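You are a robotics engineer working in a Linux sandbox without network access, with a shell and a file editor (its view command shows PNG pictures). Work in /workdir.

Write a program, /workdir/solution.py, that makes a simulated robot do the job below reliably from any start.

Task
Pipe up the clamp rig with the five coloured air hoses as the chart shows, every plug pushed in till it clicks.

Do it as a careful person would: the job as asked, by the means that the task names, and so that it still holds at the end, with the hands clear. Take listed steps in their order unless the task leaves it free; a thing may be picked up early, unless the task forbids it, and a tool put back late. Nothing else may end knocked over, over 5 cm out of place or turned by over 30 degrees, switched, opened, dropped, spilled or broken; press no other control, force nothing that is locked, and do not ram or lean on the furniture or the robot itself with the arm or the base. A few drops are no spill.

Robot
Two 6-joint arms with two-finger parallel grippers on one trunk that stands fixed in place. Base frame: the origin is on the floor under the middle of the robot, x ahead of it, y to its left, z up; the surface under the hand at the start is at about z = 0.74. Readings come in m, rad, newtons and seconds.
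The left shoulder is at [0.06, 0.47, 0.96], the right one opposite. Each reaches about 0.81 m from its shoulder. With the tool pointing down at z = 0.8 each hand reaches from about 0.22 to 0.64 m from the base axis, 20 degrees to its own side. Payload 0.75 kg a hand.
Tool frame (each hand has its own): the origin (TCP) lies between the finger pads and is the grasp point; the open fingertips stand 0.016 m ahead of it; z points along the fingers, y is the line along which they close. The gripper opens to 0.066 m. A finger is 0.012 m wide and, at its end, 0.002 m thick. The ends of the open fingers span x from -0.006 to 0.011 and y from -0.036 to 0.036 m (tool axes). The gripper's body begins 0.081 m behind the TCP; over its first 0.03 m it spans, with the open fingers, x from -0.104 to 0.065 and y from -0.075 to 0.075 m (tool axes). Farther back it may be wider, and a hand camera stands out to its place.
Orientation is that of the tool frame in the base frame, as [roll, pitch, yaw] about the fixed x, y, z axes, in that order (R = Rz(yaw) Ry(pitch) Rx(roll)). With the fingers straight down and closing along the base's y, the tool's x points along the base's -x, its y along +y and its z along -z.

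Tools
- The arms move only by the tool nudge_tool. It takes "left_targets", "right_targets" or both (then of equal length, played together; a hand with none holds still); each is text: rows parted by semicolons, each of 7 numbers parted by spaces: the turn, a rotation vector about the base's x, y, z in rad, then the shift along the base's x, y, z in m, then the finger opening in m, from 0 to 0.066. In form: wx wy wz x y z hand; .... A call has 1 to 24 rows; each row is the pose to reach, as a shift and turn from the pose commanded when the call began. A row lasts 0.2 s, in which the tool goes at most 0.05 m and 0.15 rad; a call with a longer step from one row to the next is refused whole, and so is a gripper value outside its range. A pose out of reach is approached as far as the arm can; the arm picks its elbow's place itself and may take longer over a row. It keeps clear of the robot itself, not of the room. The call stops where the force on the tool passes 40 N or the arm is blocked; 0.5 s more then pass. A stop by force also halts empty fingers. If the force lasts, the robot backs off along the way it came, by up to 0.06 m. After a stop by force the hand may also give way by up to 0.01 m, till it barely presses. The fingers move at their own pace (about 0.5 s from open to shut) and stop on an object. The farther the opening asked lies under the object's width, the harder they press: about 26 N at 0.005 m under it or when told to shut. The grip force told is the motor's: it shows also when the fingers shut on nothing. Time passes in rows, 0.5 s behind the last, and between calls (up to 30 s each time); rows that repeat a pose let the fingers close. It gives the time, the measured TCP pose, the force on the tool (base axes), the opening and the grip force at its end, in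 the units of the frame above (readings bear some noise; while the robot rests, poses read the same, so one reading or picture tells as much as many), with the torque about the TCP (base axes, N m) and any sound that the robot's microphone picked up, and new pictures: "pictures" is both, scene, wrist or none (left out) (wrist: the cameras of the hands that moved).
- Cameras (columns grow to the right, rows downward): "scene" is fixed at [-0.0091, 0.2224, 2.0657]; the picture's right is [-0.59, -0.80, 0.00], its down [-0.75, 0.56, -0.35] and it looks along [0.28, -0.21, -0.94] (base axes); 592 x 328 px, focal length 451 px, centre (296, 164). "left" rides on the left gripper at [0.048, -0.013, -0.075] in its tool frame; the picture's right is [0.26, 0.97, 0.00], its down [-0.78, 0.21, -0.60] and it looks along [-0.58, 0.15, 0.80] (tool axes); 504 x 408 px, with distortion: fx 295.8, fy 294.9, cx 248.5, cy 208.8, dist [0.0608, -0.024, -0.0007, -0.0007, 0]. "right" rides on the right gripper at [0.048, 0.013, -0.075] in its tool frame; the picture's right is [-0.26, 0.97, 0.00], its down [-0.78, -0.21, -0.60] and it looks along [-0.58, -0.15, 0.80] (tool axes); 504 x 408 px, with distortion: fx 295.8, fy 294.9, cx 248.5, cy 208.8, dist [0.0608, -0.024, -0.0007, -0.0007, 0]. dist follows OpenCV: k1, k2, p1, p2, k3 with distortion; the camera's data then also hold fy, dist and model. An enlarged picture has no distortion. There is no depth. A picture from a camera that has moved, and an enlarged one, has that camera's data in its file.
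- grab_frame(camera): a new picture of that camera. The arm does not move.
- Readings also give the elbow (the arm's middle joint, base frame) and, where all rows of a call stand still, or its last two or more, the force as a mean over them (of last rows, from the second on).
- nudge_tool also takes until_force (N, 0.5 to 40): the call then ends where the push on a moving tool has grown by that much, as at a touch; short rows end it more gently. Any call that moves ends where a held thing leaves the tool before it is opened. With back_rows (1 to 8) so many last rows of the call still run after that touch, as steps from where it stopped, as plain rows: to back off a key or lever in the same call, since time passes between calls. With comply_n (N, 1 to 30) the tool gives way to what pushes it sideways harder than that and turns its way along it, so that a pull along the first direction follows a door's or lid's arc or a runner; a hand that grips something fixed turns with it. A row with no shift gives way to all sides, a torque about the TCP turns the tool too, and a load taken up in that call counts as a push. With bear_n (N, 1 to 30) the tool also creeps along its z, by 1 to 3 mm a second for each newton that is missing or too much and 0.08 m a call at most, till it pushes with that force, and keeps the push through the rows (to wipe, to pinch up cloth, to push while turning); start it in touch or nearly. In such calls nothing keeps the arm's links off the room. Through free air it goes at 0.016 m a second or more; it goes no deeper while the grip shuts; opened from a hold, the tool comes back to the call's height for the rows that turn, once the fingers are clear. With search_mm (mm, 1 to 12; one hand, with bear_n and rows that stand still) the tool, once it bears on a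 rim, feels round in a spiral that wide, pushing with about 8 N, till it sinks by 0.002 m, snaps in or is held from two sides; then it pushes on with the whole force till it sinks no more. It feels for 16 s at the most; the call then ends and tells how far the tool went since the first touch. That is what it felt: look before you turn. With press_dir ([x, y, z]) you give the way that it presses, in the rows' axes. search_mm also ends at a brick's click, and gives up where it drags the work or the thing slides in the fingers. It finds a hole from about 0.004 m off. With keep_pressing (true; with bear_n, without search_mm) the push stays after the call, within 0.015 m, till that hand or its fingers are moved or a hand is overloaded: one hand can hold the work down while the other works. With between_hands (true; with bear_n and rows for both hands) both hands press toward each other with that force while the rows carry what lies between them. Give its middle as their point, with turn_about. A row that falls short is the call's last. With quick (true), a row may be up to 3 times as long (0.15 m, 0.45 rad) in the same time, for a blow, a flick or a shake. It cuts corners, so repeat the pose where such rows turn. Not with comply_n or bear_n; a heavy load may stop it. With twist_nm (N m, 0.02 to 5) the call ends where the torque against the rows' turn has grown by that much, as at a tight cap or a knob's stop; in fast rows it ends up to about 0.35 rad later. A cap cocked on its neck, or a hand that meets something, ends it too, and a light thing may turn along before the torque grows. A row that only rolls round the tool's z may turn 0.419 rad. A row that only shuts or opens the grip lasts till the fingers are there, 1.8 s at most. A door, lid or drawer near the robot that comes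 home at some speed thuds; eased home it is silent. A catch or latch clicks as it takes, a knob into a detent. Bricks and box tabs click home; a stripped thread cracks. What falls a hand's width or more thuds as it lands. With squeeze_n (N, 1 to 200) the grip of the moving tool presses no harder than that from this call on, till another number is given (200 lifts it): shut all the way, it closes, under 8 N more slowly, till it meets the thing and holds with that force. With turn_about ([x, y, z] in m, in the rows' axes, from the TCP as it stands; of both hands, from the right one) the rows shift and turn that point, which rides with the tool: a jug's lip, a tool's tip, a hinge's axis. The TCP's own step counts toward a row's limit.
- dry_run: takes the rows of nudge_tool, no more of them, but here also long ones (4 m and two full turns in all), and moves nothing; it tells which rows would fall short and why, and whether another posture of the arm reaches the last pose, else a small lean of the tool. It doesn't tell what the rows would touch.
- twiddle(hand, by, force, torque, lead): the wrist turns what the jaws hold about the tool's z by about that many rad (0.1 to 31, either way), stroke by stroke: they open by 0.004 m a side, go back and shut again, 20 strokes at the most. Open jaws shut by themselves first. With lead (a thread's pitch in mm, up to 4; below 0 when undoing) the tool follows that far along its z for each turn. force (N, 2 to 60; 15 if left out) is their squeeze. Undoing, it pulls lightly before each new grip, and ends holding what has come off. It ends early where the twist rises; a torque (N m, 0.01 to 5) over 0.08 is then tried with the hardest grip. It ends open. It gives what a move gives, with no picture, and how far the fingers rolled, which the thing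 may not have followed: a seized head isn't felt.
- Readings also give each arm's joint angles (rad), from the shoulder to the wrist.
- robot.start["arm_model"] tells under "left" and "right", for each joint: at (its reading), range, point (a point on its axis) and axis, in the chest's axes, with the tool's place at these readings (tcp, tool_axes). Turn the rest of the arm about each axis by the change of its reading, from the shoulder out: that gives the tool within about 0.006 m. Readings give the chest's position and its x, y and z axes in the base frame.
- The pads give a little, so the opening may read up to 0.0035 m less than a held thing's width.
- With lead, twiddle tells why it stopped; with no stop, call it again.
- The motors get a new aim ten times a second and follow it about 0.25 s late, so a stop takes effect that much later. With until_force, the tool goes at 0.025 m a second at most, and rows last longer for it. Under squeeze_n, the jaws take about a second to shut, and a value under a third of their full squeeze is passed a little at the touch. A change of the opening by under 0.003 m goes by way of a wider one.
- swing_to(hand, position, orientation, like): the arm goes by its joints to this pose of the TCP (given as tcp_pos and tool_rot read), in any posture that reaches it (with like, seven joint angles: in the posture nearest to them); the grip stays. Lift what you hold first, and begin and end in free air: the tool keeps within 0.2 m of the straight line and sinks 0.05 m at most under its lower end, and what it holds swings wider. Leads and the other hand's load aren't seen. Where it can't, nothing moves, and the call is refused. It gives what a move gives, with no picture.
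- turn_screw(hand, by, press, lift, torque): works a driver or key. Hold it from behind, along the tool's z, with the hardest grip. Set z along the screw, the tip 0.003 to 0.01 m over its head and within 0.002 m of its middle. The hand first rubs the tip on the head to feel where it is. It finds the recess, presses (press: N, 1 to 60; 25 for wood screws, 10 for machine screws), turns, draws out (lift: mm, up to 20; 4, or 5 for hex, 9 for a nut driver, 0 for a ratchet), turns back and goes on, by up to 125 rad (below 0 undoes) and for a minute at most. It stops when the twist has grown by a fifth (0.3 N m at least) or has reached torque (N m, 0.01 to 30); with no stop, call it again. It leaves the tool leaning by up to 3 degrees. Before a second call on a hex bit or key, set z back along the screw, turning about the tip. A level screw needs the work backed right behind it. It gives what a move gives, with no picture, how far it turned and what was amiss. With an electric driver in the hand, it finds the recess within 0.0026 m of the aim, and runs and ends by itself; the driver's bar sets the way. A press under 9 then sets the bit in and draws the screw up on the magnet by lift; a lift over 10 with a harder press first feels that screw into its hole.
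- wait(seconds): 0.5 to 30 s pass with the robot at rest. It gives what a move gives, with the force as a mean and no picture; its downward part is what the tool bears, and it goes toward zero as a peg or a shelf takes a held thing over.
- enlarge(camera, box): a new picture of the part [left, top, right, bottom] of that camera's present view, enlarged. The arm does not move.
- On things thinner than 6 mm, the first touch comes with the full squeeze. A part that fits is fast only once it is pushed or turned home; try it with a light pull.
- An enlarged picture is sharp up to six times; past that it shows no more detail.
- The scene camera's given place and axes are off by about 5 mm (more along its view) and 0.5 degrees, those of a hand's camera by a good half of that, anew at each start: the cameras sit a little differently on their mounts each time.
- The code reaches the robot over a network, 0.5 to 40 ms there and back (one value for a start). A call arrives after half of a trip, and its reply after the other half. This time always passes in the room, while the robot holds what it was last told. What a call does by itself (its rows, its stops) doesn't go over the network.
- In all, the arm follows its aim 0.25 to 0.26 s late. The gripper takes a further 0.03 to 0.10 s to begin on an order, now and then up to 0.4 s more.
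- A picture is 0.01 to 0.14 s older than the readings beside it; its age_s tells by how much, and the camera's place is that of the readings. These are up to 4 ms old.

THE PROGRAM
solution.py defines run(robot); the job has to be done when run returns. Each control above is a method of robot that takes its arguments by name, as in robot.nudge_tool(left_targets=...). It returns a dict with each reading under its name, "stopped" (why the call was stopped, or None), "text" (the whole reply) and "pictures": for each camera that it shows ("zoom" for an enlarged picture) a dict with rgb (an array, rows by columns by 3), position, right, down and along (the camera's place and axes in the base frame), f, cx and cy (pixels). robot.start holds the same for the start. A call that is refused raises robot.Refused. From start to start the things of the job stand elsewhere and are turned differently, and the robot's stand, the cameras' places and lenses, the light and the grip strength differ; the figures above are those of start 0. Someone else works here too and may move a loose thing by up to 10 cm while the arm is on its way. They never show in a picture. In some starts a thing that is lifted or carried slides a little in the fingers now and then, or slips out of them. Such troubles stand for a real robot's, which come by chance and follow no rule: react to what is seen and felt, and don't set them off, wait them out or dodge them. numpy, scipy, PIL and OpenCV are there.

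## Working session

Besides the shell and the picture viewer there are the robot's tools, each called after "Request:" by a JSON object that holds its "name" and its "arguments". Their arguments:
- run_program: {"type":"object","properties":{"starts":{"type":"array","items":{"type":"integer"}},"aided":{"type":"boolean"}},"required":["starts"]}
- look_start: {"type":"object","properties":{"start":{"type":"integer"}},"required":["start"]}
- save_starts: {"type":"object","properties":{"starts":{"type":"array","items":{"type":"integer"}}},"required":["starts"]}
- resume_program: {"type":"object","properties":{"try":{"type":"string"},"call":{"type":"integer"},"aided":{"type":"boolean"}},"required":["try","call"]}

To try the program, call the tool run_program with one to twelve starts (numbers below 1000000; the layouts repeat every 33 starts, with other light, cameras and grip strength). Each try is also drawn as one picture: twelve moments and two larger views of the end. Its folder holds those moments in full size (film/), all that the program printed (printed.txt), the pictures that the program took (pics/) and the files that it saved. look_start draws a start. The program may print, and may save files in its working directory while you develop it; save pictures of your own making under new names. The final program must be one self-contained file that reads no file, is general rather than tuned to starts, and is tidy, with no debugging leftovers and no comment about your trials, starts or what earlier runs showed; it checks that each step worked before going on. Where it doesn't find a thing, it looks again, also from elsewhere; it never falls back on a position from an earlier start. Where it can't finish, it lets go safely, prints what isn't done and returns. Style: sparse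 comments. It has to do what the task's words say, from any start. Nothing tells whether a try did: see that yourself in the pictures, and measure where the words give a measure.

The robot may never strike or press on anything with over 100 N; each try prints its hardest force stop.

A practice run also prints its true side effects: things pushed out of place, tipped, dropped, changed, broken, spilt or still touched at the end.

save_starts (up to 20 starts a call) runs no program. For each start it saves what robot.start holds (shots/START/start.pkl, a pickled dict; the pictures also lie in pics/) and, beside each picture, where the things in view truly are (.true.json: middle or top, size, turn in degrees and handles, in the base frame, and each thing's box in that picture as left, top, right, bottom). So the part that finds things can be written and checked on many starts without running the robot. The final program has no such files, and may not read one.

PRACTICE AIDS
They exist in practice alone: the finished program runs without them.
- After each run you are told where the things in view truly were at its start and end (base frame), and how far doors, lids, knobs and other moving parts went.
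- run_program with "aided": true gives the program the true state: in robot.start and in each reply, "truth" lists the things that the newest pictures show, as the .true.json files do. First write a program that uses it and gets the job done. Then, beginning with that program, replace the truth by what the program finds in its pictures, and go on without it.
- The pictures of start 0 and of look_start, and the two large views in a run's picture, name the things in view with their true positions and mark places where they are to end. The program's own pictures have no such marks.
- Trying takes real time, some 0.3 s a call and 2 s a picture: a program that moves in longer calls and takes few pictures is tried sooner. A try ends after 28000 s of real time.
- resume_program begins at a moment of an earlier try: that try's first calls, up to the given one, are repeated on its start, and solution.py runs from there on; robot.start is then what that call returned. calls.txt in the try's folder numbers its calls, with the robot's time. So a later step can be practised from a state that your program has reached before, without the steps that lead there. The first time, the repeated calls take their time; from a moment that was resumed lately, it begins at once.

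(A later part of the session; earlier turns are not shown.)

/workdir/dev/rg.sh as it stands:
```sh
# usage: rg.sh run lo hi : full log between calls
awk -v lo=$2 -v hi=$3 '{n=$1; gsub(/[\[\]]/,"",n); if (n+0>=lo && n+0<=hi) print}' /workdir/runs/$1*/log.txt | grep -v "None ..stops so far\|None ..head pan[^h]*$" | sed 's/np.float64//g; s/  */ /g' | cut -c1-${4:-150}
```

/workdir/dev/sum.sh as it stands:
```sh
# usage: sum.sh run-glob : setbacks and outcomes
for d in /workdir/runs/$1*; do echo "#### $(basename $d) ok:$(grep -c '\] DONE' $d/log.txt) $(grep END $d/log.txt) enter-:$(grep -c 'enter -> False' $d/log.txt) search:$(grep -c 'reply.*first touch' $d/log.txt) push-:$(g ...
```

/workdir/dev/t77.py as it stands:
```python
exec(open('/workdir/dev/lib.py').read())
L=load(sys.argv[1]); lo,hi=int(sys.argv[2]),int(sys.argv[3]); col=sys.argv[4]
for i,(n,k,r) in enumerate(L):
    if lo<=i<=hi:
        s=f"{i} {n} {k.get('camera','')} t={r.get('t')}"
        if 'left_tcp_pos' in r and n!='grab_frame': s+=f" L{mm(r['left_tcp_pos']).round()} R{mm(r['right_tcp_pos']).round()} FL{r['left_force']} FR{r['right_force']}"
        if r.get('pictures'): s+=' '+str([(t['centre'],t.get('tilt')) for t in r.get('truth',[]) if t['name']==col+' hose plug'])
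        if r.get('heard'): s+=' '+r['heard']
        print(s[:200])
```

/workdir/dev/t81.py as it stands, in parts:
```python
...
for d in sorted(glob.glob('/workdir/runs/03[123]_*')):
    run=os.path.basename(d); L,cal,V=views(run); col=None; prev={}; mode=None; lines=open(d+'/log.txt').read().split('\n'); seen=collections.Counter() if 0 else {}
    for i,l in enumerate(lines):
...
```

```bash
cd /workdir; sh dev/sum.sh 034 170 | head -150
```

```text
#### 034_start37 ok:12 [1426] END 3494.3 enter-:0 search:0 push-:0
[490] white hose:  row 1 (right hand): the held thing left the tool; the commanded pose is now the measured one
3 [540] white hose: no loose white plug was found that can be gripped
[667] white hose: the white plug is no longer where it was
5 [711] white hose: no loose white plug was found that can be gripped
[887] FAILED white 1996.2 [[0.469, -0.08, 0.771], [0.518, -0.181, 0.8]]
10 [938] white hose: no loose white plug was found that can be gripped
[1329] FAILED white 3239.0 [[0.469, -0.08, 0.771], [0.518, -0.181, 0.8]]
2 [1380] white hose: no loose white plug was found that can be gripped
[1425] ENOUGH
#### 034_start38 ok:5 [788] END 1518.5 enter-:1 search:0 push-:0
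[78] red hose: the plug in the right hand can't be brought to its port
[113] red hose: the plug in the left hand hangs its hose so that the far plug can't be gripped
2 [157] red hose: the plug in the left hand is not held
[291] red hose: the plug in the left hand hangs its hose so that the far plug can't be gripped
#### 034_start44 ok:5 [521] END 875.9 enter-:1 search:0 push-:0
#### 034_start52 ok:5 [575] END 941.6 enter-:4 search:0 push-:0
#### 034_start53 ok:5 [506] END 835.3 enter-:1 search:0 push-:0
#### 034_start54 ok:5 [524] END 892.2 enter-:0 search:0 push-:0
[84] red hose: the plug in the right hand can't be brought to its port
#### 034_start55 ok:5 [484] END 839.6 enter-:0 search:0 push-:0
#### 034_start56 ok:5 [621] END 1161.1 enter-:0 search:0 push-:0
2 [58] red hose: the plug in the right hand is not held
[168] red hose: the plug in the right hand has no free way to its port
#### 034_start58 ok:5 [572] END 960.2 enter-:3 search:0 push-:1
[430] green hose: the plug in the left hand didn't click into port C
#### 034_start59 ok:5 [515] END 885.4 enter-:0 search:0 push-:0
[166] blue hose: something is in the way to the blue plug
#### 034_start63 ok:5 [547] END 956.1 enter-:1 search:0 push-:0
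#### 034_start64 ok:5 [519] END 878.7 enter-:2 search:0 push-:0
```

```bash
cd /workdir; sh dev/rg.sh 034_start37 425 720 200 | grep -v "tip \[" | grep -v "tip run" | cut -c1-230 | head -120; python3 dev/t77.py 034_start37 470 545 white | cut -c1-220
```

```text
[426] socket [-3.1 0.3 0.1]
[428] socket [ 0. 0.3 -0. ]
[440] enter -> True 4 [-0.7 -0.8 -5.1] [-2.1, -3.5, 6.2] 12
[445] reply nudge_tool None ['heard: snap']
[446] push -> True 4 [ -1. -1.9 -13.1] [-3.8, -3.0, 14.7] 6
[450] == ('pass_on', ['white']) t 765.8 cpu 195
[451] put_down left 14.3
[451] standing 6 [ 289.5 -127.1 746. ]
[462] == ('fetch', ['white', ['D']]) t 792.8 cpu 199
[462] find white 1 | [346.7 -75.4 750.2] tilt 34 az 156 s=0.53 err [-8.3 1.6 -7.8] ttilt 34 | [ 564.4 -143.7 731.5] tilt 46 az -174 s=0.46 err [ 46.4 37.3 -68.5] ttilt 1 | [536.7 -83.5 759.1] tilt 28 
[462] find white 1 | [ 647.6 -140.2 788.2] tilt 164 az -13 s=0.62 err [129.6 40.8 -11.8] ttilt 1 | [350.4 -81.2 756.5] tilt 31 az 154 s=0.53 err [-4.6 -4.2 -1.5] ttilt 34 | [468.5 -69.5 872.3] tilt 15
[466] find white 2 | [708.5 -16. 814.5] tilt 93 az 96 s=0.21 err [190.5 165. 14.5] ttilt 1 | [ 743.8 -274.6 725.4] tilt 48 az -88 s=0.21 err [225.8 -93.6 -74.6] ttilt 1 | [678.8 -28.9 762.7] tilt 140 
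[471] find white 2 | [ 482.5 -119.3 779.4] tilt 64 az 115 s=0.26 err [-35.5 61.7 -20.6] ttilt 1 | [ 659.5 -143.4 782.2] tilt 144 az -47 s=0.20 err [141.5 37.6 -17.8] ttilt 1 | [ 490.8 -198.7 772.6] ti
[476] find white 2 | [346.3 -81.9 759.7] tilt 33 az 151 s=0.46 err [-8.7 -4.9 1.7] ttilt 34 | [482.2 81.2 786.2] tilt 30 az -144 s=0.20 err [127.2 158.2 28.2] ttilt 34 | [ 383.2 -173.2 777.6] tilt 52 
[476] cost None
[476] take right side [-0.74 0.4 0.55] 63.0
[478] find white 1 | [348.4 -78.2 761.1] tilt 42 az 152 s=0.41 err [-6.6 -1.2 3.1] ttilt 34
[478] refind [348.3 -78.1 760.9] tilt 43 az 151 s=0.41 err [-6.7 -1.1 2.9] ttilt 34 moved [2. 4.2 0.7]
[480] refind [349.1 -79.4 758.6] tilt 40 az 152 s=0.55 err [-5.9 -2.4 0.6] ttilt 34 moved [ 0.8 -1.4 -2.3]
[483] close_in [ 0.3 0.8 -0.6] [-1. 1. 0. -1. -1. 0.]
[487] == ('insert', ['white', ['D']]) t 858.2 cpu 231
[487] share [('right', 'D', (-163.6))]
[488] reply nudge_tool stopped in row 1 (right hand): the held thing left the tool; the commanded pose is now the measured one ['stopped in row 1 (right hand): the held thing left the tool; the comman
[490] PRINT white hose: a move was stopped: stopped in row 1 (right hand): the held thing left the tool; the commanded pose is now the measured one
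[490] == ('recover', 'a move was stopped: stopped in row 1 (right hand): the held thing left the tool; the commanded pose is now the measured one') t 861.1 cpu 231
[490] put_down right 0.3
[495] == ('fetch', ['white', ['D']]) t 874.4 cpu 232
[515] find white 1 | [494.3 652.9 743.8] tilt 91 az 70 s=0.17 err [ 25.3 732.9 -27.2] ttilt 25
[515] find white 1 | [233.1 135.8 763.4] tilt 59 az 124 s=0.21 err [-235.9 215.8 -7.6] ttilt 25 | [490.3 84.2 807.6] tilt 124 az -48 s=0.19 err [ 21.3 164.2 36.6] ttilt 25 | [530.8 244.8 812.1] tilt 8
[515] find white 1 | [ 538.8 -222.2 774.6] tilt 7 az 20 s=0.32 err [ 20.8 -41.2 -25.4] ttilt 1 | [ 532.2 -192.8 783.7] tilt 58 az -115 s=0.31 err [ 14.2 -11.8 -16.3] ttilt 1 | [469.1 25.4 842.8] tilt 
[515] find white 1 | [523.1 58.7 730.1] tilt 114 az 52 s=0.25 err [ 54.1 138.7 -40.9] ttilt 25 | [787.5 244.1 830.3] tilt 139 az 65 s=0.22 err [318.5 324.1 59.3] ttilt 25 | [546.4 115.6 758.6] tilt 74
[515] find white 1 | [ 483. -574. 740.3] tilt 52 az 112 s=0.16 err [ -35. -393. -59.7] ttilt 1
[515] find white 1 | [ 554.4 -167.6 755.9] tilt 4 az -122 s=0.46 err [ 36.4 13.4 -44.1] ttilt 1 | [ 747.8 -253.1 785.3] tilt 139 az 92 s=0.43 err [229.8 -72.1 -14.7] ttilt 1 | [ 719.3 -253.8 801.6] ti
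[515] find white 1 | [538.2 -54.2 728.9] tilt 87 az -126 s=0.29 err [ 69.2 25.8 -42.1] ttilt 25 | [ 377.8 -140.4 786.1] tilt 100 az 118 s=0.22 err [-91.2 -60.4 15.1] ttilt 25 | [ 405.2 -172.3 736.8] t
[515] find white 1 | [ 570.7 -172.6 728.1] tilt 66 az 137 s=0.41 err [ 52.7 8.4 -71.9] ttilt 1 | [495.9 -88. 808.4] tilt 34 az -137 s=0.35 err [26.9 -8. 37.4] ttilt 25 | [ 497.8 -178.2 805.7] tilt 78 
[515] find white 1 | [ 550.2 -138.6 742.5] tilt 79 az 57 s=0.48 err [ 32.2 42.4 -57.5] ttilt 1 | [ 607.8 -268.7 837.6] tilt 38 az -152 s=0.35 err [ 89.8 -87.7 37.6] ttilt 1 | [ 480.7 -206.2 788.1] til
[519] find white 2 | [452.6 -99.3 825.8] tilt 30 az -146 s=0.22 err [-16.4 -19.3 54.8] ttilt 25 | [ 393.6 -180.3 780.3] tilt 43 az -116 s=0.22 err [ -75.4 -100.3 9.3] ttilt 25 | [ 497.1 -152.8 856.7] 
[524] find white 2 | [ 700. -294.9 785.3] tilt 71 az 78 s=0.35 err [ 182. -113.9 -14.7] ttilt 1 | [ 706.4 -283.7 839.3] tilt 116 az 124 s=0.32 err [ 188.4 -102.7 39.3] ttilt 1 | [ 699.2 -323.7 827.4] 
[529] find white 2 | [ 484.5 -115.5 778.3] tilt 67 az 108 s=0.23 err [ 15.5 -35.5 7.3] ttilt 25 | [ 667.1 -159.6 772.2] tilt 148 az 53 s=0.21 err [149.1 21.4 -27.8] ttilt 1 | [ 513.5 -157.2 806.4] til
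[534] find white 2 | [ 793.2 -266.8 816.5] tilt 79 az 88 s=0.31 err [275.2 -85.8 16.5] ttilt 1 | [ 882.1 -236.9 811.8] tilt 62 az 114 s=0.26 err [364.1 -55.9 11.8] ttilt 1 | [ 718.7 -245.3 745.2] tilt
[539] find white 2 | [ 465.2 -121.6 733.4] tilt 158 az 74 s=0.23 err [ -3.8 -41.6 -37.6] ttilt 25 | [ 563.6 -269.1 840.3] tilt 52 az -133 s=0.21 err [ 45.6 -88.1 40.3] ttilt 1 | [ 481.9 -167. 783.3] t
[540] PRINT white hose: no loose white plug was found that can be gripped
[540] == ('recover', 'no loose white plug was found that can be gripped') t 1005.0 cpu 291
[540] == ('fetch', ['white', ['D']]) t 1005.0 cpu 291
[560] find white 1 | [534.1 579.9 714.9] tilt 62 az 58 s=0.21 err [ 65.1 659.9 -56.1] ttilt 25
[560] find white 1 | [ 570. -112.3 727.5] tilt 98 az -174 s=0.28 err [ 52. 68.7 -72.5] ttilt 1 | [446. 59. 842.4] tilt 38 az -156 s=0.22 err [-23. 139. 71.4] ttilt 25 | [ 399.4 -156.9 772. ] tilt 14 a
[560] find white 1 | [ 563.3 -187.7 737.5] tilt 50 az -112 s=0.39 err [ 45.3 -6.7 -62.5] ttilt 1 | [575. -75.6 730.2] tilt 25 az -89 s=0.37 err [106. 4.4 -40.8] ttilt 25 | [ 558.4 -258.9 745.1] tilt 9
[560] find white 1 | [505. 70.2 729.9] tilt 64 az 28 s=0.25 err [ 36. 150.2 -41.1] ttilt 25 | [531.3 -11.1 767.8] tilt 40 az 139 s=0.24 err [62.3 68.9 -3.2] ttilt 25 | [849.3 183.3 796. ] tilt 136 az 
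[560] find white 1 | [ 501. -657.7 754.3] tilt 86 az -3 s=0.21 err [ -17. -476.7 -45.7] ttilt 1 | [ 487.3 -633.6 793.9] tilt 84 az -8 s=0.21 err [ -30.7 -452.6 -6.1] ttilt 1 | [ 318.8 -643.4 816.2] ti
[560] find white 1 | [ 529.9 -156.7 798.1] tilt 82 az 54 s=0.43 err [11.9 24.3 -1.9] ttilt 1 | [ 527.3 -173.5 766.3] tilt 27 az 139 s=0.36 err [ 9.3 7.5 -33.7] ttilt 1 | [ 532.6 -158.1 781.9] tilt 18 
[560] find white 1 | [ 395.3 -199.9 767. ] tilt 129 az -105 s=0.33 err [-122.7 -18.9 -33. ] ttilt 1 | [ 540.7 -125.5 719.8] tilt 65 az 109 s=0.28 err [ 71.7 -45.5 -51.2] ttilt 25 | [380.5 6.6 780.4] t
[560] find white 1 | [ 571.4 -161.9 774.7] tilt 83 az 5 s=0.45 err [ 53.4 19.1 -25.3] ttilt 1 | [ 547.1 -168.6 802.7] tilt 90 az 7 s=0.43 err [29.1 12.4 2.7] ttilt 1 | [ 504.5 -177.6 809. ] tilt 36 az
[560] find white 1 | [ 814. -252.7 817.1] tilt 53 az 68 s=0.56 err [296. -71.7 17.1] ttilt 1 | [ 687.4 -299.4 796.9] tilt 69 az 73 s=0.54 err [ 169.4 -118.4 -3.1] ttilt 1 | [ 800.3 -267.3 822.6] tilt 
[564] find white 2 | [ 521.3 -185. 806.5] tilt 42 az 6 s=0.32 err [ 3.3 -4. 6.5] ttilt 1 | [ 475.4 -120.2 789. ] tilt 86 az 128 s=0.24 err [ 6.4 -40.2 18. ] ttilt 25 | [ 482.6 -204.9 784. ] tilt 44 az
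[569] find white 2 | [ 683.4 -140.3 759.5] tilt 153 az -35 s=0.21 err [165.4 40.7 -40.5] ttilt 1 | [682.2 -29.8 758.9] tilt 147 az 33 s=0.19 err [213.2 50.2 -12.1] ttilt 25 | [ 686.9 -130.1 755. ] til
[574] find white 2 | [ 697.9 -280.1 784.7] tilt 82 az -72 s=0.26 err [179.9 -99.1 -15.3] ttilt 1 | [ 531.4 -173.7 776.3] tilt 10 az -54 s=0.25 err [ 13.4 7.3 -23.7] ttilt 1 | [ 506.9 -211.1 792. ] til
[579] find white 2 | [ 863.3 -255.3 886.9] tilt 51 az 67 s=0.41 err [345.3 -74.3 86.9] ttilt 1 | [ 832.5 -250.4 835.4] tilt 51 az 86 s=0.40 err [314.5 -69.4 35.4] ttilt 1 | [ 810.2 -251.4 780.1] tilt 
[580] PRINT white hose: no loose white plug was found that can be gripped
[580] == ('recover', 'no loose white plug was found that can be gripped') t 1125.9 cpu 346
[580] == ('fetch', ['white', ['D']]) t 1125.9 cpu 346
[600] find white 1 | [521.7 644.2 789.6] tilt 98 az 74 s=0.15 err [ 52.7 724.2 18.6] ttilt 25
[600] find white 1 | [494.6 -14.5 729.6] tilt 86 az 118 s=0.24 err [ 25.6 65.5 -41.4] ttilt 25 | [494.3 80.9 802. ] tilt 142 az -36 s=0.21 err [ 25.3 160.9 31. ] ttilt 25 | [593.4 267.3 779.8] tilt 94
[600] find white 1 | [ 565.4 -290.7 734. ] tilt 10 az 75 s=0.35 err [ 47.4 -109.7 -66. ] ttilt 1 | [383.8 -88.3 827.9] tilt 64 az 116 s=0.30 err [-85.2 -8.3 56.9] ttilt 25 | [481.2 13.7 833.9] tilt 40
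[600] find white 1 | [506.4 59.3 737.7] tilt 63 az 12 s=0.23 err [ 37.4 139.3 -33.3] ttilt 25 | [552.2 104.3 736.8] tilt 83 az -96 s=0.17 err [ 83.2 184.3 -34.2] ttilt 25 | [641.1 -93.3 851. ] tilt 44
[600] find white 1 | [ 533.2 -568.1 767.4] tilt 84 az 1 s=0.18 err [ 15.2 -387.1 -32.6] ttilt 1 | [ 511.2 -549.2 795.6] tilt 36 az 111 s=0.15 err [ -6.8 -368.2 -4.4] ttilt 1
[600] find white 1 | [ 548.5 -171.6 762.2] tilt 62 az 33 s=0.46 err [ 30.5 9.4 -37.8] ttilt 1 | [ 714.4 -269.6 738. ] tilt 46 az -163 s=0.41 err [196.4 -88.6 -62. ] ttilt 1 | [493. 15.6 737. ] tilt 94
[600] find white 1 | [382.4 42.7 803.9] tilt 69 az 69 s=0.30 err [-86.6 122.7 32.9] ttilt 25 | [ 526.2 -108. 724.8] tilt 31 az -93 s=0.27 err [ 57.2 -28. -46.2] ttilt 25 | [445.3 -77.9 854.3] tilt 106
[600] find white 1 | [ 599.6 -184.4 738.6] tilt 99 az 8 s=0.49 err [ 81.6 -3.4 -61.4] ttilt 1 | [ 565.7 -184.2 775.1] tilt 84 az 4 s=0.46 err [ 47.7 -3.2 -24.9] ttilt 1 | [ 562.6 -174. 736.3] tilt 50 
[600] find white 1 | [ 796. -327. 795.2] tilt 58 az 159 s=0.56 err [ 278. -146. -4.8] ttilt 1 | [ 520.7 -185.8 824.7] tilt 97 az -44 s=0.38 err [ 2.7 -4.8 24.7] ttilt 1 | [ 540.4 -149.2 767.3] tilt 12
[604] find white 2 | [ 773.8 -262.4 819.5] tilt 40 az 57 s=0.26 err [255.8 -81.4 19.5] ttilt 1 | [ 939.5 -250.3 812. ] tilt 54 az 88 s=0.23 err [421.5 -69.3 12. ] ttilt 1 | [ 834.9 -295. 831.9] tilt 1
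[609] find white 2 | [ 527.9 -169.9 809.9] tilt 71 az 37 s=0.21 err [ 9.9 11.1 9.9] ttilt 1 | [ 492.7 -120.9 789.4] tilt 77 az 69 s=0.21 err [ 23.7 -40.9 18.4] ttilt 25 | [ 516. -172.8 790.6] tilt 54 
[614] find white 2 | [ 698. -294.8 787.9] tilt 74 az 79 s=0.44 err [ 180. -113.8 -12.1] ttilt 1 | [ 724. -255.8 840.2] tilt 34 az -166 s=0.25 err [206. -74.8 40.2] ttilt 1 | [ 754.5 -325.9 879. ] tilt
[619] find white 2 | [ 699.3 -292.3 786.1] tilt 78 az 80 s=0.41 err [ 181.3 -111.3 -13.9] ttilt 1 | [ 678.1 -149.3 761.4] tilt 142 az 38 s=0.19 err [160.1 31.7 -38.6] ttilt 1
[624] find white 2 | [ 792.6 -206. 773.8] tilt 105 az 66 s=0.26 err [274.6 -25. -26.2] ttilt 1 | [ 788.1 -311.1 790.4] tilt 77 az -46 s=0.23 err [ 270.1 -130.1 -9.6] ttilt 1 | [ 756.7 -271.6 728.4] ti
[625] PRINT white hose: no loose white plug was found that can be gripped
[625] == ('recover', 'no loose white plug was found that can be gripped') t 1265.3 cpu 406
[625] == ('fetch', ['white', ['D']]) t 1265.3 cpu 406
[645] find white 1 | [365.2 561.7 758.4] tilt 82 az 107 s=0.20 err [-103.8 641.7 -12.6] ttilt 25 | [358.6 553.2 783.3] tilt 99 az 122 s=0.19 err [-110.4 633.2 12.3] ttilt 25 | [485.9 587.2 826.5] tilt
[645] find white 1 | [221.8 137.3 743.4] tilt 104 az 104 s=0.20 err [-247.2 217.3 -27.6] ttilt 25 | [478.2 89.9 829.9] tilt 136 az -50 s=0.20 err [ 9.2 169.9 58.9] ttilt 25 | [262.7 156.9 847.7] tilt 
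[645] find white 1 | [ 545.2 -160.2 771.6] tilt 44 az -100 s=0.43 err [ 27.2 20.8 -28.4] ttilt 1 | [ 507.4 -176.5 812.3] tilt 12 az -39 s=0.29 err [-10.6 4.5 12.3] ttilt 1 | [464.3 22.7 849.7] tilt 41
[645] find white 1 | [805.9 202.7 818.5] tilt 140 az 72 s=0.24 err [336.9 282.7 47.5] ttilt 25 | [512.5 75.9 755.5] tilt 97 az 33 s=0.22 err [ 43.5 155.9 -15.5] ttilt 25 | [481.5 55.9 879.7] tilt 52 a
[645] find white 1 | [ 546.1 -653.3 758.5] tilt 45 az 5 s=0.19 err [ 28.1 -472.3 -41.5] ttilt 1 | [ 467.4 -599.7 788.5] tilt 83 az -4 s=0.18 err [ -50.6 -418.7 -11.5] ttilt 1
[645] find white 1 | [ 551.1 -163.2 759.1] tilt 3 az -138 s=0.48 err [ 33.1 17.8 -40.9] ttilt 1 | [ 567.6 -152.9 739.1] tilt 33 az 106 s=0.43 err [ 49.6 28.1 -60.9] ttilt 1 | [ 534.7 -157.4 821.5] til
[645] find white 1 | [ 405. -153.7 734.9] tilt 91 az 117 s=0.24 err [-64. -73.7 -36.1] ttilt 25 | [448.3 -70.5 837.9] tilt 146 az 25 s=0.24 err [-20.7 9.5 66.9] ttilt 25 | [427.6 -68.4 859.8] tilt 143
[645] find white 1 | [ 519.7 -139.5 741.7] tilt 30 az -51 s=0.40 err [ 1.7 41.5 -58.3] ttilt 1 | [531.8 -68. 775.9] tilt 21 az -78 s=0.38 err [62.8 12. 4.9] ttilt 25 | [ 753.6 -161.6 806.2] tilt 120 a
[645] find white 1 | [ 764.1 -285.2 726.7] tilt 72 az -27 s=0.49 err [ 246.1 -104.2 -73.3] ttilt 1 | [ 496.8 -169.2 742.5] tilt 63 az -170 s=0.40 err [-21.2 11.8 -57.5] ttilt 1 | [ 743.5 -265.1 846.3]
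[649] find white 2 | [ 799.1 -254. 735.4] tilt 45 az 78 s=0.25 err [281.1 -73. -64.6] ttilt 1 | [ 814.7 -248.6 732.7] tilt 63 az 107 s=0.23 err [296.7 -67.6 -67.3] ttilt 1 | [ 700.2 -278.9 777.6] tilt
[654] find white 2 | [510.3 -41.3 753.5] tilt 119 az 97 s=0.23 err [ 41.3 38.7 -17.5] ttilt 25 | [498.7 -52.8 772. ] tilt 127 az 102 s=0.22 err [29.7 27.2 1. ] ttilt 25 | [ 478.4 -164.9 788.4] tilt 85
[659] find white 2 | [ 522. -165.6 804.9] tilt 69 az 62 s=0.25 err [ 4. 15.4 4.9] ttilt 1 | [479.3 -20.7 790. ] tilt 85 az 115 s=0.25 err [10.3 59.3 19. ] ttilt 25 | [648. -42.1 832.1] tilt 15 az 150 
[664] find white 2 | [ 718.6 -297.9 895.5] tilt 43 az 31 s=0.39 err [ 200.6 -116.9 95.5] ttilt 1 | [ 728.8 -275.5 879.5] tilt 44 az -13 s=0.29 err [210.8 -94.5 79.5] ttilt 1 | [ 787.7 -264.8 807. ] ti
[664] cost None
[664] take right side [-0.31 -0.74 -0.59] 50.0
[667] find white 1 | [ 756.7 -288.3 910.8] tilt 53 az 72 s=0.32 err [ 238.7 -107.3 110.8] ttilt 1 | [ 719.6 -299.2 873.7] tilt 46 az 99 s=0.30 err [ 201.6 -118.2 73.7] ttilt 1 | [ 744.5 -339.9 897.7] 
[667] PRINT white hose: the white plug is no longer where it was
[667] == ('recover', 'the white plug is no longer where it was') t 1384.8 cpu 458
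[671] == ('fetch', ['white', ['D']]) t 1395.9 cpu 458
[691] find white 1 | [415.8 518.6 845.1] tilt 80 az 110 s=0.19 err [-53.2 598.6 74.1] ttilt 25
[691] find white 1 | [ 581.6 -127.5 713.1] tilt 55 az -101 s=0.25 err [ 63.6 53.5 -86.9] ttilt 1 | [530.4 -7.5 766.5] tilt 84 az -107 s=0.24 err [61.4 72.5 -4.5] ttilt 25 | [446.1 66.6 846.4] tilt 39 
[691] find white 1 | [ 398.3 -148.6 778.9] tilt 54 az 112 s=0.40 err [-70.7 -68.6 7.9] ttilt 25 | [524.7 -38.6 797.9] tilt 20 az -81 s=0.34 err [55.7 41.4 26.9] ttilt 25 | [ 554.9 -266.2 741.2] tilt 1
[691] find white 1 | [503.8 61.6 747. ] tilt 116 az -22 s=0.25 err [ 34.8 141.6 -24. ] ttilt 25 | [505.9 62.1 726.1] tilt 79 az 24 s=0.24 err [ 36.9 142.1 -44.9] ttilt 25 | [550.6 105.9 737.4] tilt 74
[691] find white 1 | [ 523.1 -605.2 826.3] tilt 87 az 4 s=0.19 err [ 5.1 -424.2 26.3] ttilt 1 | [ 517.9 -620. 773.6] tilt 82 az -7 s=0.18 err [ -0.1 -439. -26.4] ttilt 1 | [ 514.7 -610.1 795.7] tilt 8
[691] find white 1 | [ 505.9 -182.2 819. ] tilt 79 az -120 s=0.41 err [-12.1 -1.2 19. ] ttilt 1 | [ 524.8 -156. 803. ] tilt 110 az 77 s=0.36 err [ 6.8 25. 3. ] ttilt 1 | [485.1 10.6 756. ] tilt 91 az 
[691] find white 1 | [ 526.3 -129.6 719.2] tilt 52 az 126 s=0.31 err [ 57.3 -49.6 -51.8] ttilt 25 | [ 398.1 -202.1 755.8] tilt 134 az -103 s=0.29 err [-119.9 -21.1 -44.2] ttilt 1 | [ 398.7 -152.9 724.
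[691] find white 1 | [ 519.5 -175.5 791.8] tilt 35 az -119 s=0.39 err [ 1.5 5.5 -8.2] ttilt 1 | [ 531.4 -165.2 838. ] tilt 119 az 4 s=0.33 err [13.4 15.8 38. ] ttilt 1 | [ 464.6 -175.2 806. ] tilt 50 
[691] find white 1 | [ 806.2 -256.2 818.6] tilt 51 az 65 s=0.55 err [288.2 -75.2 18.6] ttilt 1 | [467.6 -54.8 730. ] tilt 27 az 23 s=0.39 err [ -1.4 25.2 -41. ] ttilt 25 | [ 697.2 -313.1 831.6] tilt 1
[695] find white 2 | [ 704.3 -278.1 780.4] tilt 81 az -71 s=0.25 err [186.3 -97.1 -19.6] ttilt 1 | [ 495.3 -194.5 803.8] tilt 35 az -150 s=0.22 err [-22.7 -13.5 3.8] ttilt 1 | [ 657.1 -145.2 773.7] ti
[700] find white 2 | [400.6 -35.9 783.4] tilt 59 az -33 s=0.23 err [-68.4 44.1 12.4] ttilt 25 | [455.3 -98.5 823.7] tilt 27 az -151 s=0.19 err [-13.7 -18.5 52.7] ttilt 25 | [ 443. -105.6 834.8] tilt 3
[705] find white 2 | [ 521. -181.9 795.5] tilt 81 az 11 s=0.26 err [ 3. -0.9 -4.5] ttilt 1 | [ 561.2 -147.8 714.4] tilt 47 az -72 s=0.21 err [ 43.2 33.2 -85.6] ttilt 1 | [471.2 -24.7 804.9] tilt 125 a
[710] find white 2 | [ 849.7 -251.3 845.7] tilt 90 az 48 s=0.40 err [331.7 -70.3 45.7] ttilt 1 | [ 785.2 -258.2 820.4] tilt 48 az 58 s=0.36 err [267.2 -77.2 20.4] ttilt 1 | [ 747.6 -328.7 881. ] tilt 
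[711] PRINT white hose: no loose white plug was found that can be gripped
[711] == ('recover', 'no loose white plug was found that can be gripped') t 1504.7 cpu 510
[711] == ('fetch', ['white', ['D']]) t 1504.7 cpu 510
470 nudge_tool  t=821.7 L[ 298.  414. 1066.] R[ 374. -183.  992.] FL[2.2, -1.2, -0.3] FR[7.1, 7.8, 0.5]
471 enlarge right t=None [([0.355, -0.077, 0.758], 34), ([0.518, -0.181, 0.8], 1)]
472 nudge_tool  t=830.0 L[ 298.  414. 1066.] R[ 307. -396. 1064.] FL[1.0, -0.3, 0.4] FR[7.0, 3.1, 2.9]
473 nudge_tool  t=833.0 L[ 298.  414. 1067.] R[ 330. -169.  886.] FL[1.5, -1.1, 0.3] FR[-0.4, -1.3, 2.3]
474 enlarge right t=None [([0.355, -0.077, 0.758], 34), ([0.518, -0.181, 0.8], 1)]
475 nudge_tool  t=836.3 L[ 298.  414. 1067.] R[294. -83. 878.] FL[1.5, -0.3, 0.0] FR[1.6, 0.9, 3.1]
476 grab_frame right t=None [([0.355, -0.077, 0.758], 34), ([0.518, -0.181, 0.8], 1)]
477 nudge_tool  t=846.5 L[ 298.  414. 1067.] R[314. -53. 839.] FL[1.9, -0.7, 0.8] FR[-1.5, -7.8, 1.5]
478 grab_frame right t=None [([0.355, -0.077, 0.758], 34), ([0.518, -0.181, 0.8], 1)]
479 nudge_tool  t=849.6 L[ 298.  414. 1067.] R[340. -66. 805.] FL[1.5, 0.0, 0.2] FR[-3.6, -6.2, 2.1]
480 enlarge right t=None [([0.355, -0.077, 0.758], 34), ([0.518, -0.181, 0.8], 1)]
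481 nudge_tool  t=851.4 L[ 298.  414. 1067.] R[351. -72. 782.] FL[1.4, 0.3, 0.1] FR[-0.4, -0.9, 3.0]
482 nudge_tool  t=852.1 L[ 298.  414. 1067.] R[352. -72. 778.] FL[1.5, -0.1, 0.1] FR[-0.5, -1.2, 2.5]
483 nudge_tool  t=852.8 L[ 298.  414. 1067.] R[353. -70. 777.] FL[1.3, -0.4, 0.1] FR[-0.1, 1.5, 3.8]
484 nudge_tool  t=854.4 L[ 298.  414. 1067.] R[353. -70. 777.] FL[1.4, -0.5, 0.9] FR[-1.0, -0.3, 5.1]
485 nudge_tool  t=855.7 L[ 298.  414. 1067.] R[352. -69. 803.] FL[0.7, -1.2, 0.6] FR[-0.9, 0.1, -5.6]
486 enlarge right t=None [([0.353, -0.076, 0.784], 36), ([0.518, -0.181, 0.8], 1)]
487 nudge_tool  t=858.2 L[ 298.  414. 1067.] R[354. -71. 857.] FL[1.4, -0.3, 0.4] FR[1.5, 0.3, 3.1]
488 nudge_tool  t=859.7 L[ 298.  414. 1067.] R[354. -70. 857.] FL[1.1, 0.1, 1.6] FR[2.4, 3.9, 0.6]
489 swing_to  t=860.4 L[ 298.  414. 1067.] R[354. -70. 856.] FL[-0.5, 1.0, -0.3] FR[2.5, 4.3, 1.4]
490 swing_to  t=861.1 L[ 298.  414. 1067.] R[354. -70. 857.] FL[-0.3, -0.5, -0.7] FR[1.1, 0.9, -1.0]
491 nudge_tool  t=861.9 L[ 298.  414. 1067.] R[354. -70. 857.] FL[-1.0, 0.2, -1.2] FR[-0.4, 0.0, -0.8]
492 nudge_tool  t=863.0 L[ 298.  414. 1067.] R[355. -71. 857.] FL[-0.5, 1.1, -0.8] FR[0.2, 1.1, -1.6]
493 nudge_tool  t=865.1 L[ 298.  414. 1067.] R[330. -60. 930.] FL[-0.5, 0.1, -0.8] FR[1.2, -0.2, -4.9]
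494 nudge_tool  t=870.6 L[ 298.  414. 1067.] R[ 367. -274. 1028.] FL[-0.2, -0.5, 0.6] FR[7.5, 6.2, 0.4]
495 nudge_tool  t=874.4 L[ 298.  414. 1067.] R[ 305. -398. 1065.] FL[1.1, 0.3, 0.1] FR[7.0, 2.5, 2.5]
496 nudge_tool  t=877.0 L[377. 478. 946.] R[ 305. -400. 1065.] FL[-9.4, -0.4, -1.8] FR[6.1, 2.6, 2.6]
497 grab_frame left t=None [([0.469, -0.08, 0.771], 25), ([0.518, -0.181, 0.8], 1)]
498 nudge_tool  t=879.9 L[372. 205. 949.] R[ 304. -400. 1064.] FL[-9.8, 8.5, -1.6] FR[4.8, 2.1, 0.8]
499 grab_frame left t=None [([0.469, -0.08, 0.771], 25), ([0.518, -0.181, 0.8], 1)]
500 nudge_tool  t=881.8 L[354. 110. 964.] R[ 304. -400. 1064.] FL[8.7, -9.6, 1.6] FR[4.1, 1.8, 0.7]
501 grab_frame left t=None [([0.469, -0.08, 0.771], 25), ([0.518, -0.181, 0.8], 1)]
502 nudge_tool  t=883.4 L[476. 208. 971.] R[ 304. -400. 1064.] FL[-9.8, 6.5, -3.0] FR[5.1, 1.9, 0.5]
503 grab_frame left t=None [([0.469, -0.08, 0.771], 25), ([0.518, -0.181, 0.8], 1)]
504 nudge_tool  t=886.5 L[ 303.  409. 1063.] R[ 304. -400. 1064.] FL[5.7, -3.1, 2.1] FR[4.2, 1.6, 0.6]
505 nudge_tool  t=889.0 L[ 302.  409. 1062.] R[ 382. -425.  943.] FL[6.1, -3.0, 2.3] FR[-8.0, -1.3, -1.6]
506 grab_frame right t=None [([0.469, -0.08, 0.771], 25), ([0.518, -0.181, 0.8], 1)]
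507 nudge_tool  t=891.5 L[ 301.  410. 1062.] R[ 323. -245.  952.] FL[6.2, -3.3, 2.2] FR[7.4, 6.2, 0.5]
508 grab_frame right t=None [([0.469, -0.08, 0.771], 25), ([0.518, -0.181, 0.8], 1)]
509 nudge_tool  t=894.5 L[ 300.  410. 1062.] R[256. -25. 953.] FL[6.1, -2.3, 2.0] FR[-5.1, -12.2, -2.5]
510 grab_frame right t=None [([0.469, -0.08, 0.771], 25), ([0.518, -0.181, 0.8], 1)]
511 nudge_tool  t=897.0 L[ 300.  410. 1062.] R[ 350. -152.  964.] FL[5.2, -1.6, 1.6] FR[6.7, 8.0, 0.8]
512 grab_frame right t=None [([0.469, -0.08, 0.771], 25), ([0.518, -0.181, 0.8], 1)]
513 nudge_tool  t=898.7 L[ 300.  410. 1062.] R[ 472. -249.  971.] FL[4.8, -2.0, 0.8] FR[-9.8, -3.8, -2.8]
514 grab_frame right t=None [([0.469, -0.08, 0.771], 25), ([0.518, -0.181, 0.8], 1)]
515 nudge_tool  t=901.5 L[ 300.  410. 1062.] R[ 308. -398. 1063.] FL[3.7, -1.5, 1.0] FR[6.3, 3.6, 2.7]
516 nudge_tool  t=932.6 L[ 299.  411. 1063.] R[ 378. -193.  911.] FL[2.2, -0.3, 0.0] FR[-5.7, -5.4, 0.4]
517 grab_frame right t=None [([0.469, -0.08, 0.771], 25), ([0.518, -0.181, 0.8], 1)]
518 nudge_tool  t=934.4 L[ 299.  411. 1063.] R[ 325. -144.  910.] FL[1.7, -0.5, 0.6] FR[5.0, 7.3, -1.0]
519 grab_frame right t=None [([0.469, -0.08, 0.771], 25), ([0.518, -0.181, 0.8], 1)]
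520 nudge_tool  t=942.2 L[ 299.  411. 1064.] R[ 305. -397. 1064.] FL[1.2, 0.3, -0.3] FR[6.8, 2.9, 2.5]
521 nudge_tool  t=946.3 L[ 299.  411. 1064.] R[ 582. -313.  958.] FL[1.6, 0.0, 0.4] FR[-14.6, -2.4, -3.3]
522 grab_frame right t=None [([0.469, -0.08, 0.771], 25), ([0.518, -0.181, 0.8], 1)]
523 nudge_tool  t=947.9 L[ 299.  411. 1064.] R[ 561. -248.  966.] FL[1.2, -0.4, 0.0] FR[-1.7, -0.7, -4.9]
524 grab_frame right t=None [([0.469, -0.08, 0.771], 25), ([0.518, -0.181, 0.8], 1)]
525 nudge_tool  t=957.9 L[ 299.  411. 1064.] R[ 308. -397. 1070.] FL[1.2, 0.1, -0.6] FR[6.3, 2.6, 4.6]
526 nudge_tool  t=960.5 L[ 299.  411. 1064.] R[ 470. -254.  939.] FL[2.0, -0.8, -0.2] FR[-7.4, -3.2, 0.8]
527 enlarge right t=None [([0.469, -0.08, 0.771], 25), ([0.518, -0.181, 0.8], 1)]
528 nudge_tool  t=962.6 L[ 299.  411. 1064.] R[ 409. -168.  940.] FL[1.0, -0.9, 0.3] FR[6.5, 6.3, -0.9]
529 enlarge right t=None [([0.469, -0.08, 0.771], 25), ([0.518, -0.181, 0.8], 1)]
530 nudge_tool  t=971.4 L[ 299.  411. 1064.] R[ 307. -396. 1064.] FL[1.2, -0.3, -0.4] FR[6.6, 1.6, 3.2]
531 nudge_tool  t=975.6 L[ 299.  411. 1064.] R[ 637. -339.  979.] FL[-0.5, -0.5, 0.2] FR[-17.5, -2.0, -3.9]
532 enlarge right t=None [([0.469, -0.08, 0.771], 25), ([0.518, -0.181, 0.8], 1)]
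533 nudge_tool  t=977.4 L[ 299.  411. 1064.] R[ 605. -241.  982.] FL[0.0, -0.8, -0.1] FR[8.7, 4.9, -1.6]
534 enlarge right t=None [([0.469, -0.08, 0.771], 25), ([0.518, -0.181, 0.8], 1)]
535 nudge_tool  t=987.1 L[ 299.  411. 1064.] R[ 305. -399. 1070.] FL[1.3, -0.2, -0.7] FR[6.1, 2.5, 3.0]
536 nudge_tool  t=991.9 L[ 298.  411. 1064.] R[ 551. -247.  881.] FL[0.0, -1.0, -0.3] FR[-16.4, -6.1, -1.1]
537 grab_frame right t=None [([0.469, -0.08, 0.771], 25), ([0.518, -0.181, 0.8], 1)]
538 nudge_tool  t=996.5 L[ 298.  411. 1064.] R[ 444. -227.  919.] FL[0.2, -0.7, -0.2] FR[0.0, -0.1, 3.9]
539 enlarge right t=None [([0.469, -0.08, 0.771], 25), ([0.518, -0.181, 0.8], 1)]
540 nudge_tool  t=1005.0 L[ 298.  411. 1065.] R[ 309. -394. 1064.] FL[-0.5, -0.3, -0.3] FR[7.2, 2.2, 3.1]
541 nudge_tool  t=1007.8 L[401. 425. 947.] R[ 308. -395. 1064.] FL[-9.7, 0.5, -1.5] FR[6.1, 2.3, 1.5]
542 grab_frame left t=None [([0.469, -0.08, 0.771], 25), ([0.518, -0.181, 0.8], 1)]
543 nudge_tool  t=1010.4 L[350. 196. 954.] R[ 307. -395. 1064.] FL[-0.2, 0.1, -4.0] FR[6.1, 2.2, 0.9]
544 grab_frame left t=None [([0.469, -0.08, 0.771], 25), ([0.518, -0.181, 0.8], 1)]
545 nudge_tool  t=1012.4 L[382.  62. 970.] R[ 307. -395. 1064.] FL[-7.3, 11.8, -2.6] FR[4.7, 2.1, 0.4]
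```

```bash
cd /workdir; cat dev/sv.py; python3 dev/sv.py 034_start37 3 1.0 501 510 512 514 517 519; ls runs/034_start37 runs/034_start37/film
```

```text
# usage: sv.py run cols scale call... : pictures by call number
exec(open('/workdir/dev/lib.py').read())
L=load(sys.argv[1]); ims=[]
for a in sys.argv[4:]:
    lo,_,hi=a.partition('-')
    for k in range(int(lo),min(int(hi or lo)+1,len(L))):
        for c,pic in L[k][2].get('pictures',{}).items():
            im=cv2.resize(pic['rgb'],None,fx=float(sys.argv[3]),fy=float(sys.argv[3]),interpolation=cv2.INTER_AREA).copy()
            cv2.putText(im,f"{k} {L[k][1].get('camera',c)}",(4,16),0,.5,(255,0,255),2); ims.append(im)
sheet(ims,int(sys.argv[2]),'/workdir/dev/v/s.png'); print(len(ims))
6
runs/034_start37:
cal.pkl
calls.txt
film
film.png
hang152.pkl
hang236.pkl
hang322.pkl
hang410.pkl
hang66.pkl
log.pkl
log.txt
pics
printed.txt
solution.py
state1023.pkl
state1068.pkl
state1113.pkl
state1153.pkl
state1198.pkl
state1238.pkl
state1283.pkl
state129.pkl
state1343.pkl
state1380.pkl
state145.pkl
state163.pkl
state187.pkl
state214.pkl
state229.pkl
state247.pkl
state272.pkl
state299.pkl
state315.pkl
state32.pkl
state332.pkl
state361.pkl
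state386.pkl
state403.pkl
state420.pkl
state450.pkl
state462.pkl
state487.pkl
state490.pkl
state495.pkl
state540.pkl
state580.pkl
state59.pkl
state625.pkl
state667.pkl
state671.pkl
state711.pkl
state756.pkl
state76.pkl
state801.pkl
state841.pkl
state901.pkl
state938.pkl
state97.pkl
state983.pkl

runs/034_start37/film:
00_0s.png
01_116s.png
02_245s.png
03_580s.png
04_877s.png
05_1396s.png
06_1926s.png
07_2239s.png
08_2619s.png
09_3239s.png
10_3258s.png
11_3494s.png
```

View /workdir/dev/v/s.png

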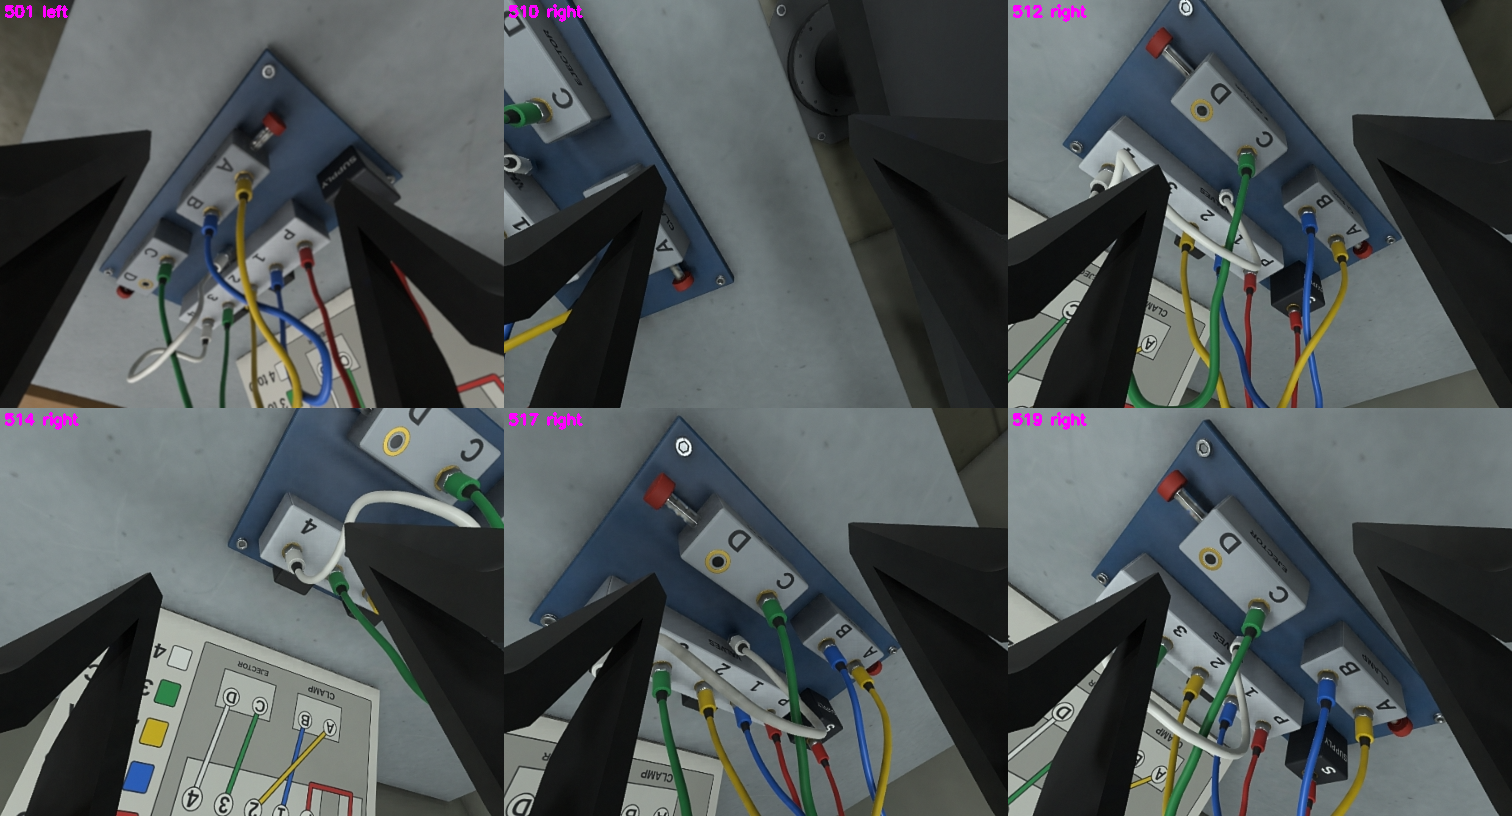

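View /workdir/runs/034_start37/film.png

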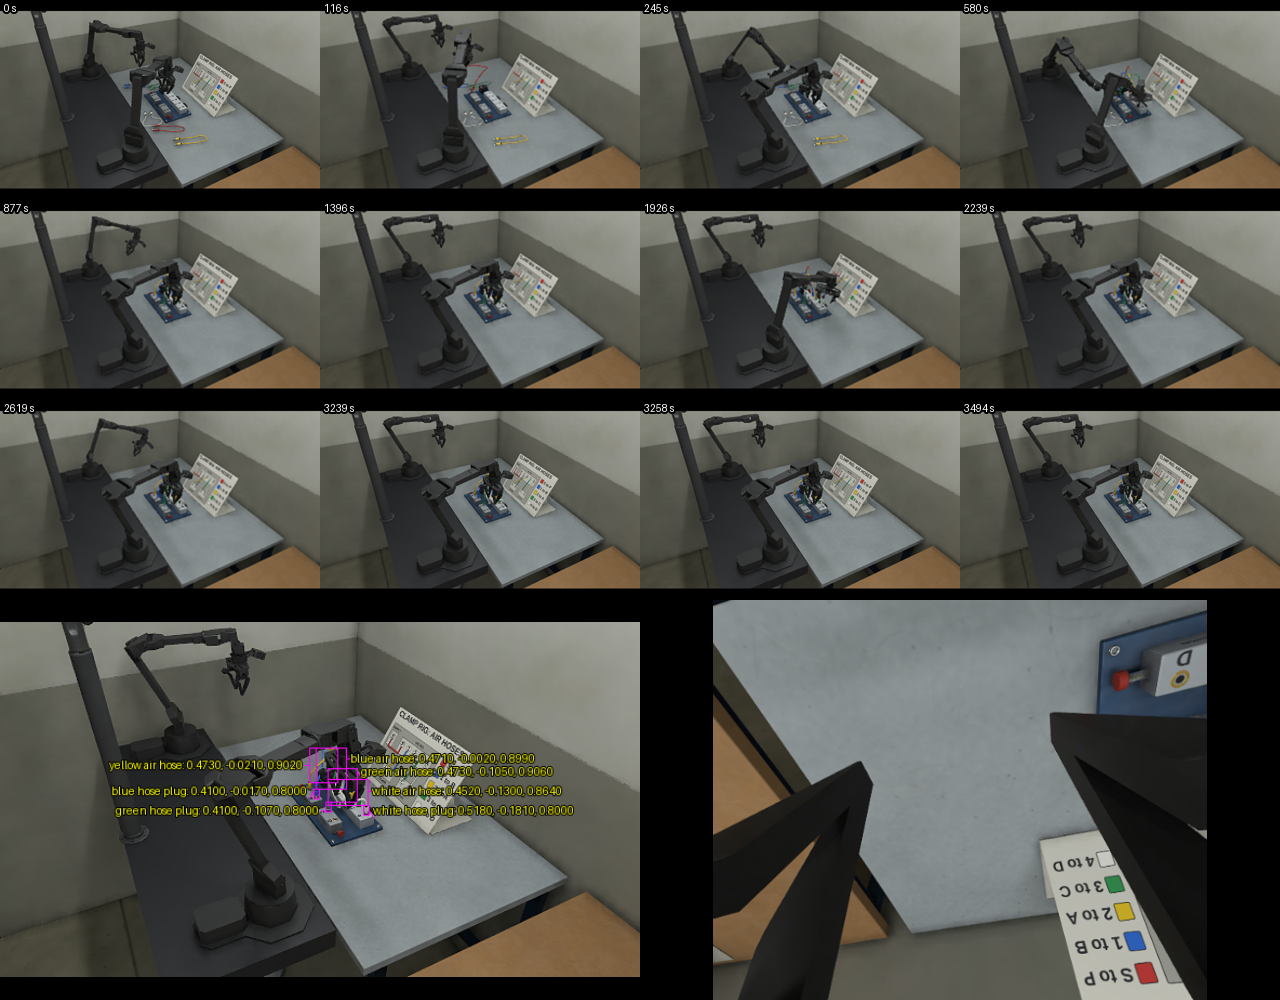

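```bash
cd /workdir; for f in runs/02[6-9]*/log.txt runs/03*/log.txt; do awk -v f=$f '/== \(/{ if ($0 !~ /recover/) last=$0 } /PRINT.*(left the tool|is not held)/{print f, substr(last,1,60), "|", substr($0,1,110)}' $f; done | sed 's/runs\///; s/\/log.txt//' | cut -c1-210; ls -d runs/02[6-9]* runs/03* | wc -l
```

```text
026_start2 [36] == ('fetch', ['red', ['S', 'P']]) t 68.2 cpu 15 | [61] PRINT red hose: the plug in the right hand is not held
026_start6 [445] == ('fetch', ['white', ['4', 'D']]) t 693.8 cpu 135 | [459] PRINT white hose: the plug in the right hand is not held
026_start6 [445] == ('fetch', ['white', ['4', 'D']]) t 693.8 cpu 135 | [462] PRINT white hose: a move was stopped: stopped in row 1 (right hand): the held thing left the tool; the c
026_start6 [557] == ('fetch', ['white', ['D']]) t 933.1 cpu 213 | [571] PRINT white hose: the plug in the right hand is not held
026_start6 [576] == ('fetch', ['white', ['D']]) t 974.9 cpu 225 | [609] PRINT white hose: the plug in the right hand is not held
027_start19 [432] == ('fetch', ['white', ['4', 'D']]) t 691.3 cpu 155 | [450] PRINT white hose: a move was stopped: stopped in row 1 (right hand): the held thing left the tool; the c
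027_start21 [430] == ('fetch', ['white', ['4', 'D']]) t 676.3 cpu 158 | [448] PRINT white hose: a move was stopped: stopped in row 9 (right hand): the held thing left the tool; the c
027_start23 [34] == ('fetch', ['red', ['S', 'P']]) t 63.0 cpu 13 | [58] PRINT red hose: the plug in the right hand is not held
032_start70 [408] == ('fetch', ['white', ['4', 'D']]) t 671.5 cpu 160 | [426] PRINT white hose: a move was stopped: stopped in row 8 (right hand): the held thing left the tool; the c
032_start76 [60] == ('hand_over', ['red', ['S', 'P']]) t 112.1 cpu 25 | [105] PRINT red hose: the plug in the left hand is not held
032_start97 [573] == ('fetch', ['white', ['D']]) t 1096.1 cpu 348 | [607] PRINT white hose: the plug in the right hand is not held
033_start35 [34] == ('fetch', ['red', ['S', 'P']]) t 63.7 cpu 12 | [59] PRINT red hose: the plug in the right hand is not held
033_start35 [116] == ('insert', ['red', ['S', 'P']]) t 217.4 cpu 59 | [119] PRINT red hose: a move was stopped: stopped in row 6 (right hand): the held thing left the tool; the com
033_start36 [38] == ('fetch', ['red', ['S', 'P']]) t 69.0 cpu 13 | [63] PRINT red hose: the plug in the right hand is not held
033_start36 [38] == ('fetch', ['red', ['S', 'P']]) t 69.0 cpu 13 | [66] PRINT red hose: a move was stopped: stopped in row 1 (right hand): the held thing left the tool; the comm
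033_start42 [463] == ('fetch', ['white', ['D']]) t 833.3 cpu 223 | [477] PRINT white hose: the plug in the right hand is not held
033_start46 [222] == ('hand_over', ['yellow', ['2', 'A']]) t 370.1 cpu 9 | [225] PRINT yellow hose: a move was stopped: stopped in row 8 (right hand): the held thing left the tool; the 
033_start51 [257] == ('fetch', ['yellow', ['2', 'A']]) t 401.9 cpu 83 | [271] PRINT yellow hose: the plug in the right hand is not held
033_start51 [257] == ('fetch', ['yellow', ['2', 'A']]) t 401.9 cpu 83 | [274] PRINT yellow hose: a move was stopped: stopped in row 1 (right hand): the held thing left the tool; the 
034_start37 [487] == ('insert', ['white', ['D']]) t 858.2 cpu 231 | [490] PRINT white hose: a move was stopped: stopped in row 1 (right hand): the held thing left the tool; the c
034_start38 [119] == ('fetch', ['red', ['S', 'P']]) t 297.9 cpu 93 | [157] PRINT red hose: the plug in the left hand is not held
034_start38 [161] == ('fetch', ['red', ['S', 'P']]) t 370.5 cpu 111 | [199] PRINT red hose: the plug in the left hand is not held
034_start56 [34] == ('fetch', ['red', ['S', 'P']]) t 63.9 cpu 14 | [58] PRINT red hose: the plug in the right hand is not held
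034_start56 [63] == ('fetch', ['red', ['S', 'P']]) t 121.6 cpu 27 | [95] PRINT red hose: the plug in the right hand is not held
72
```

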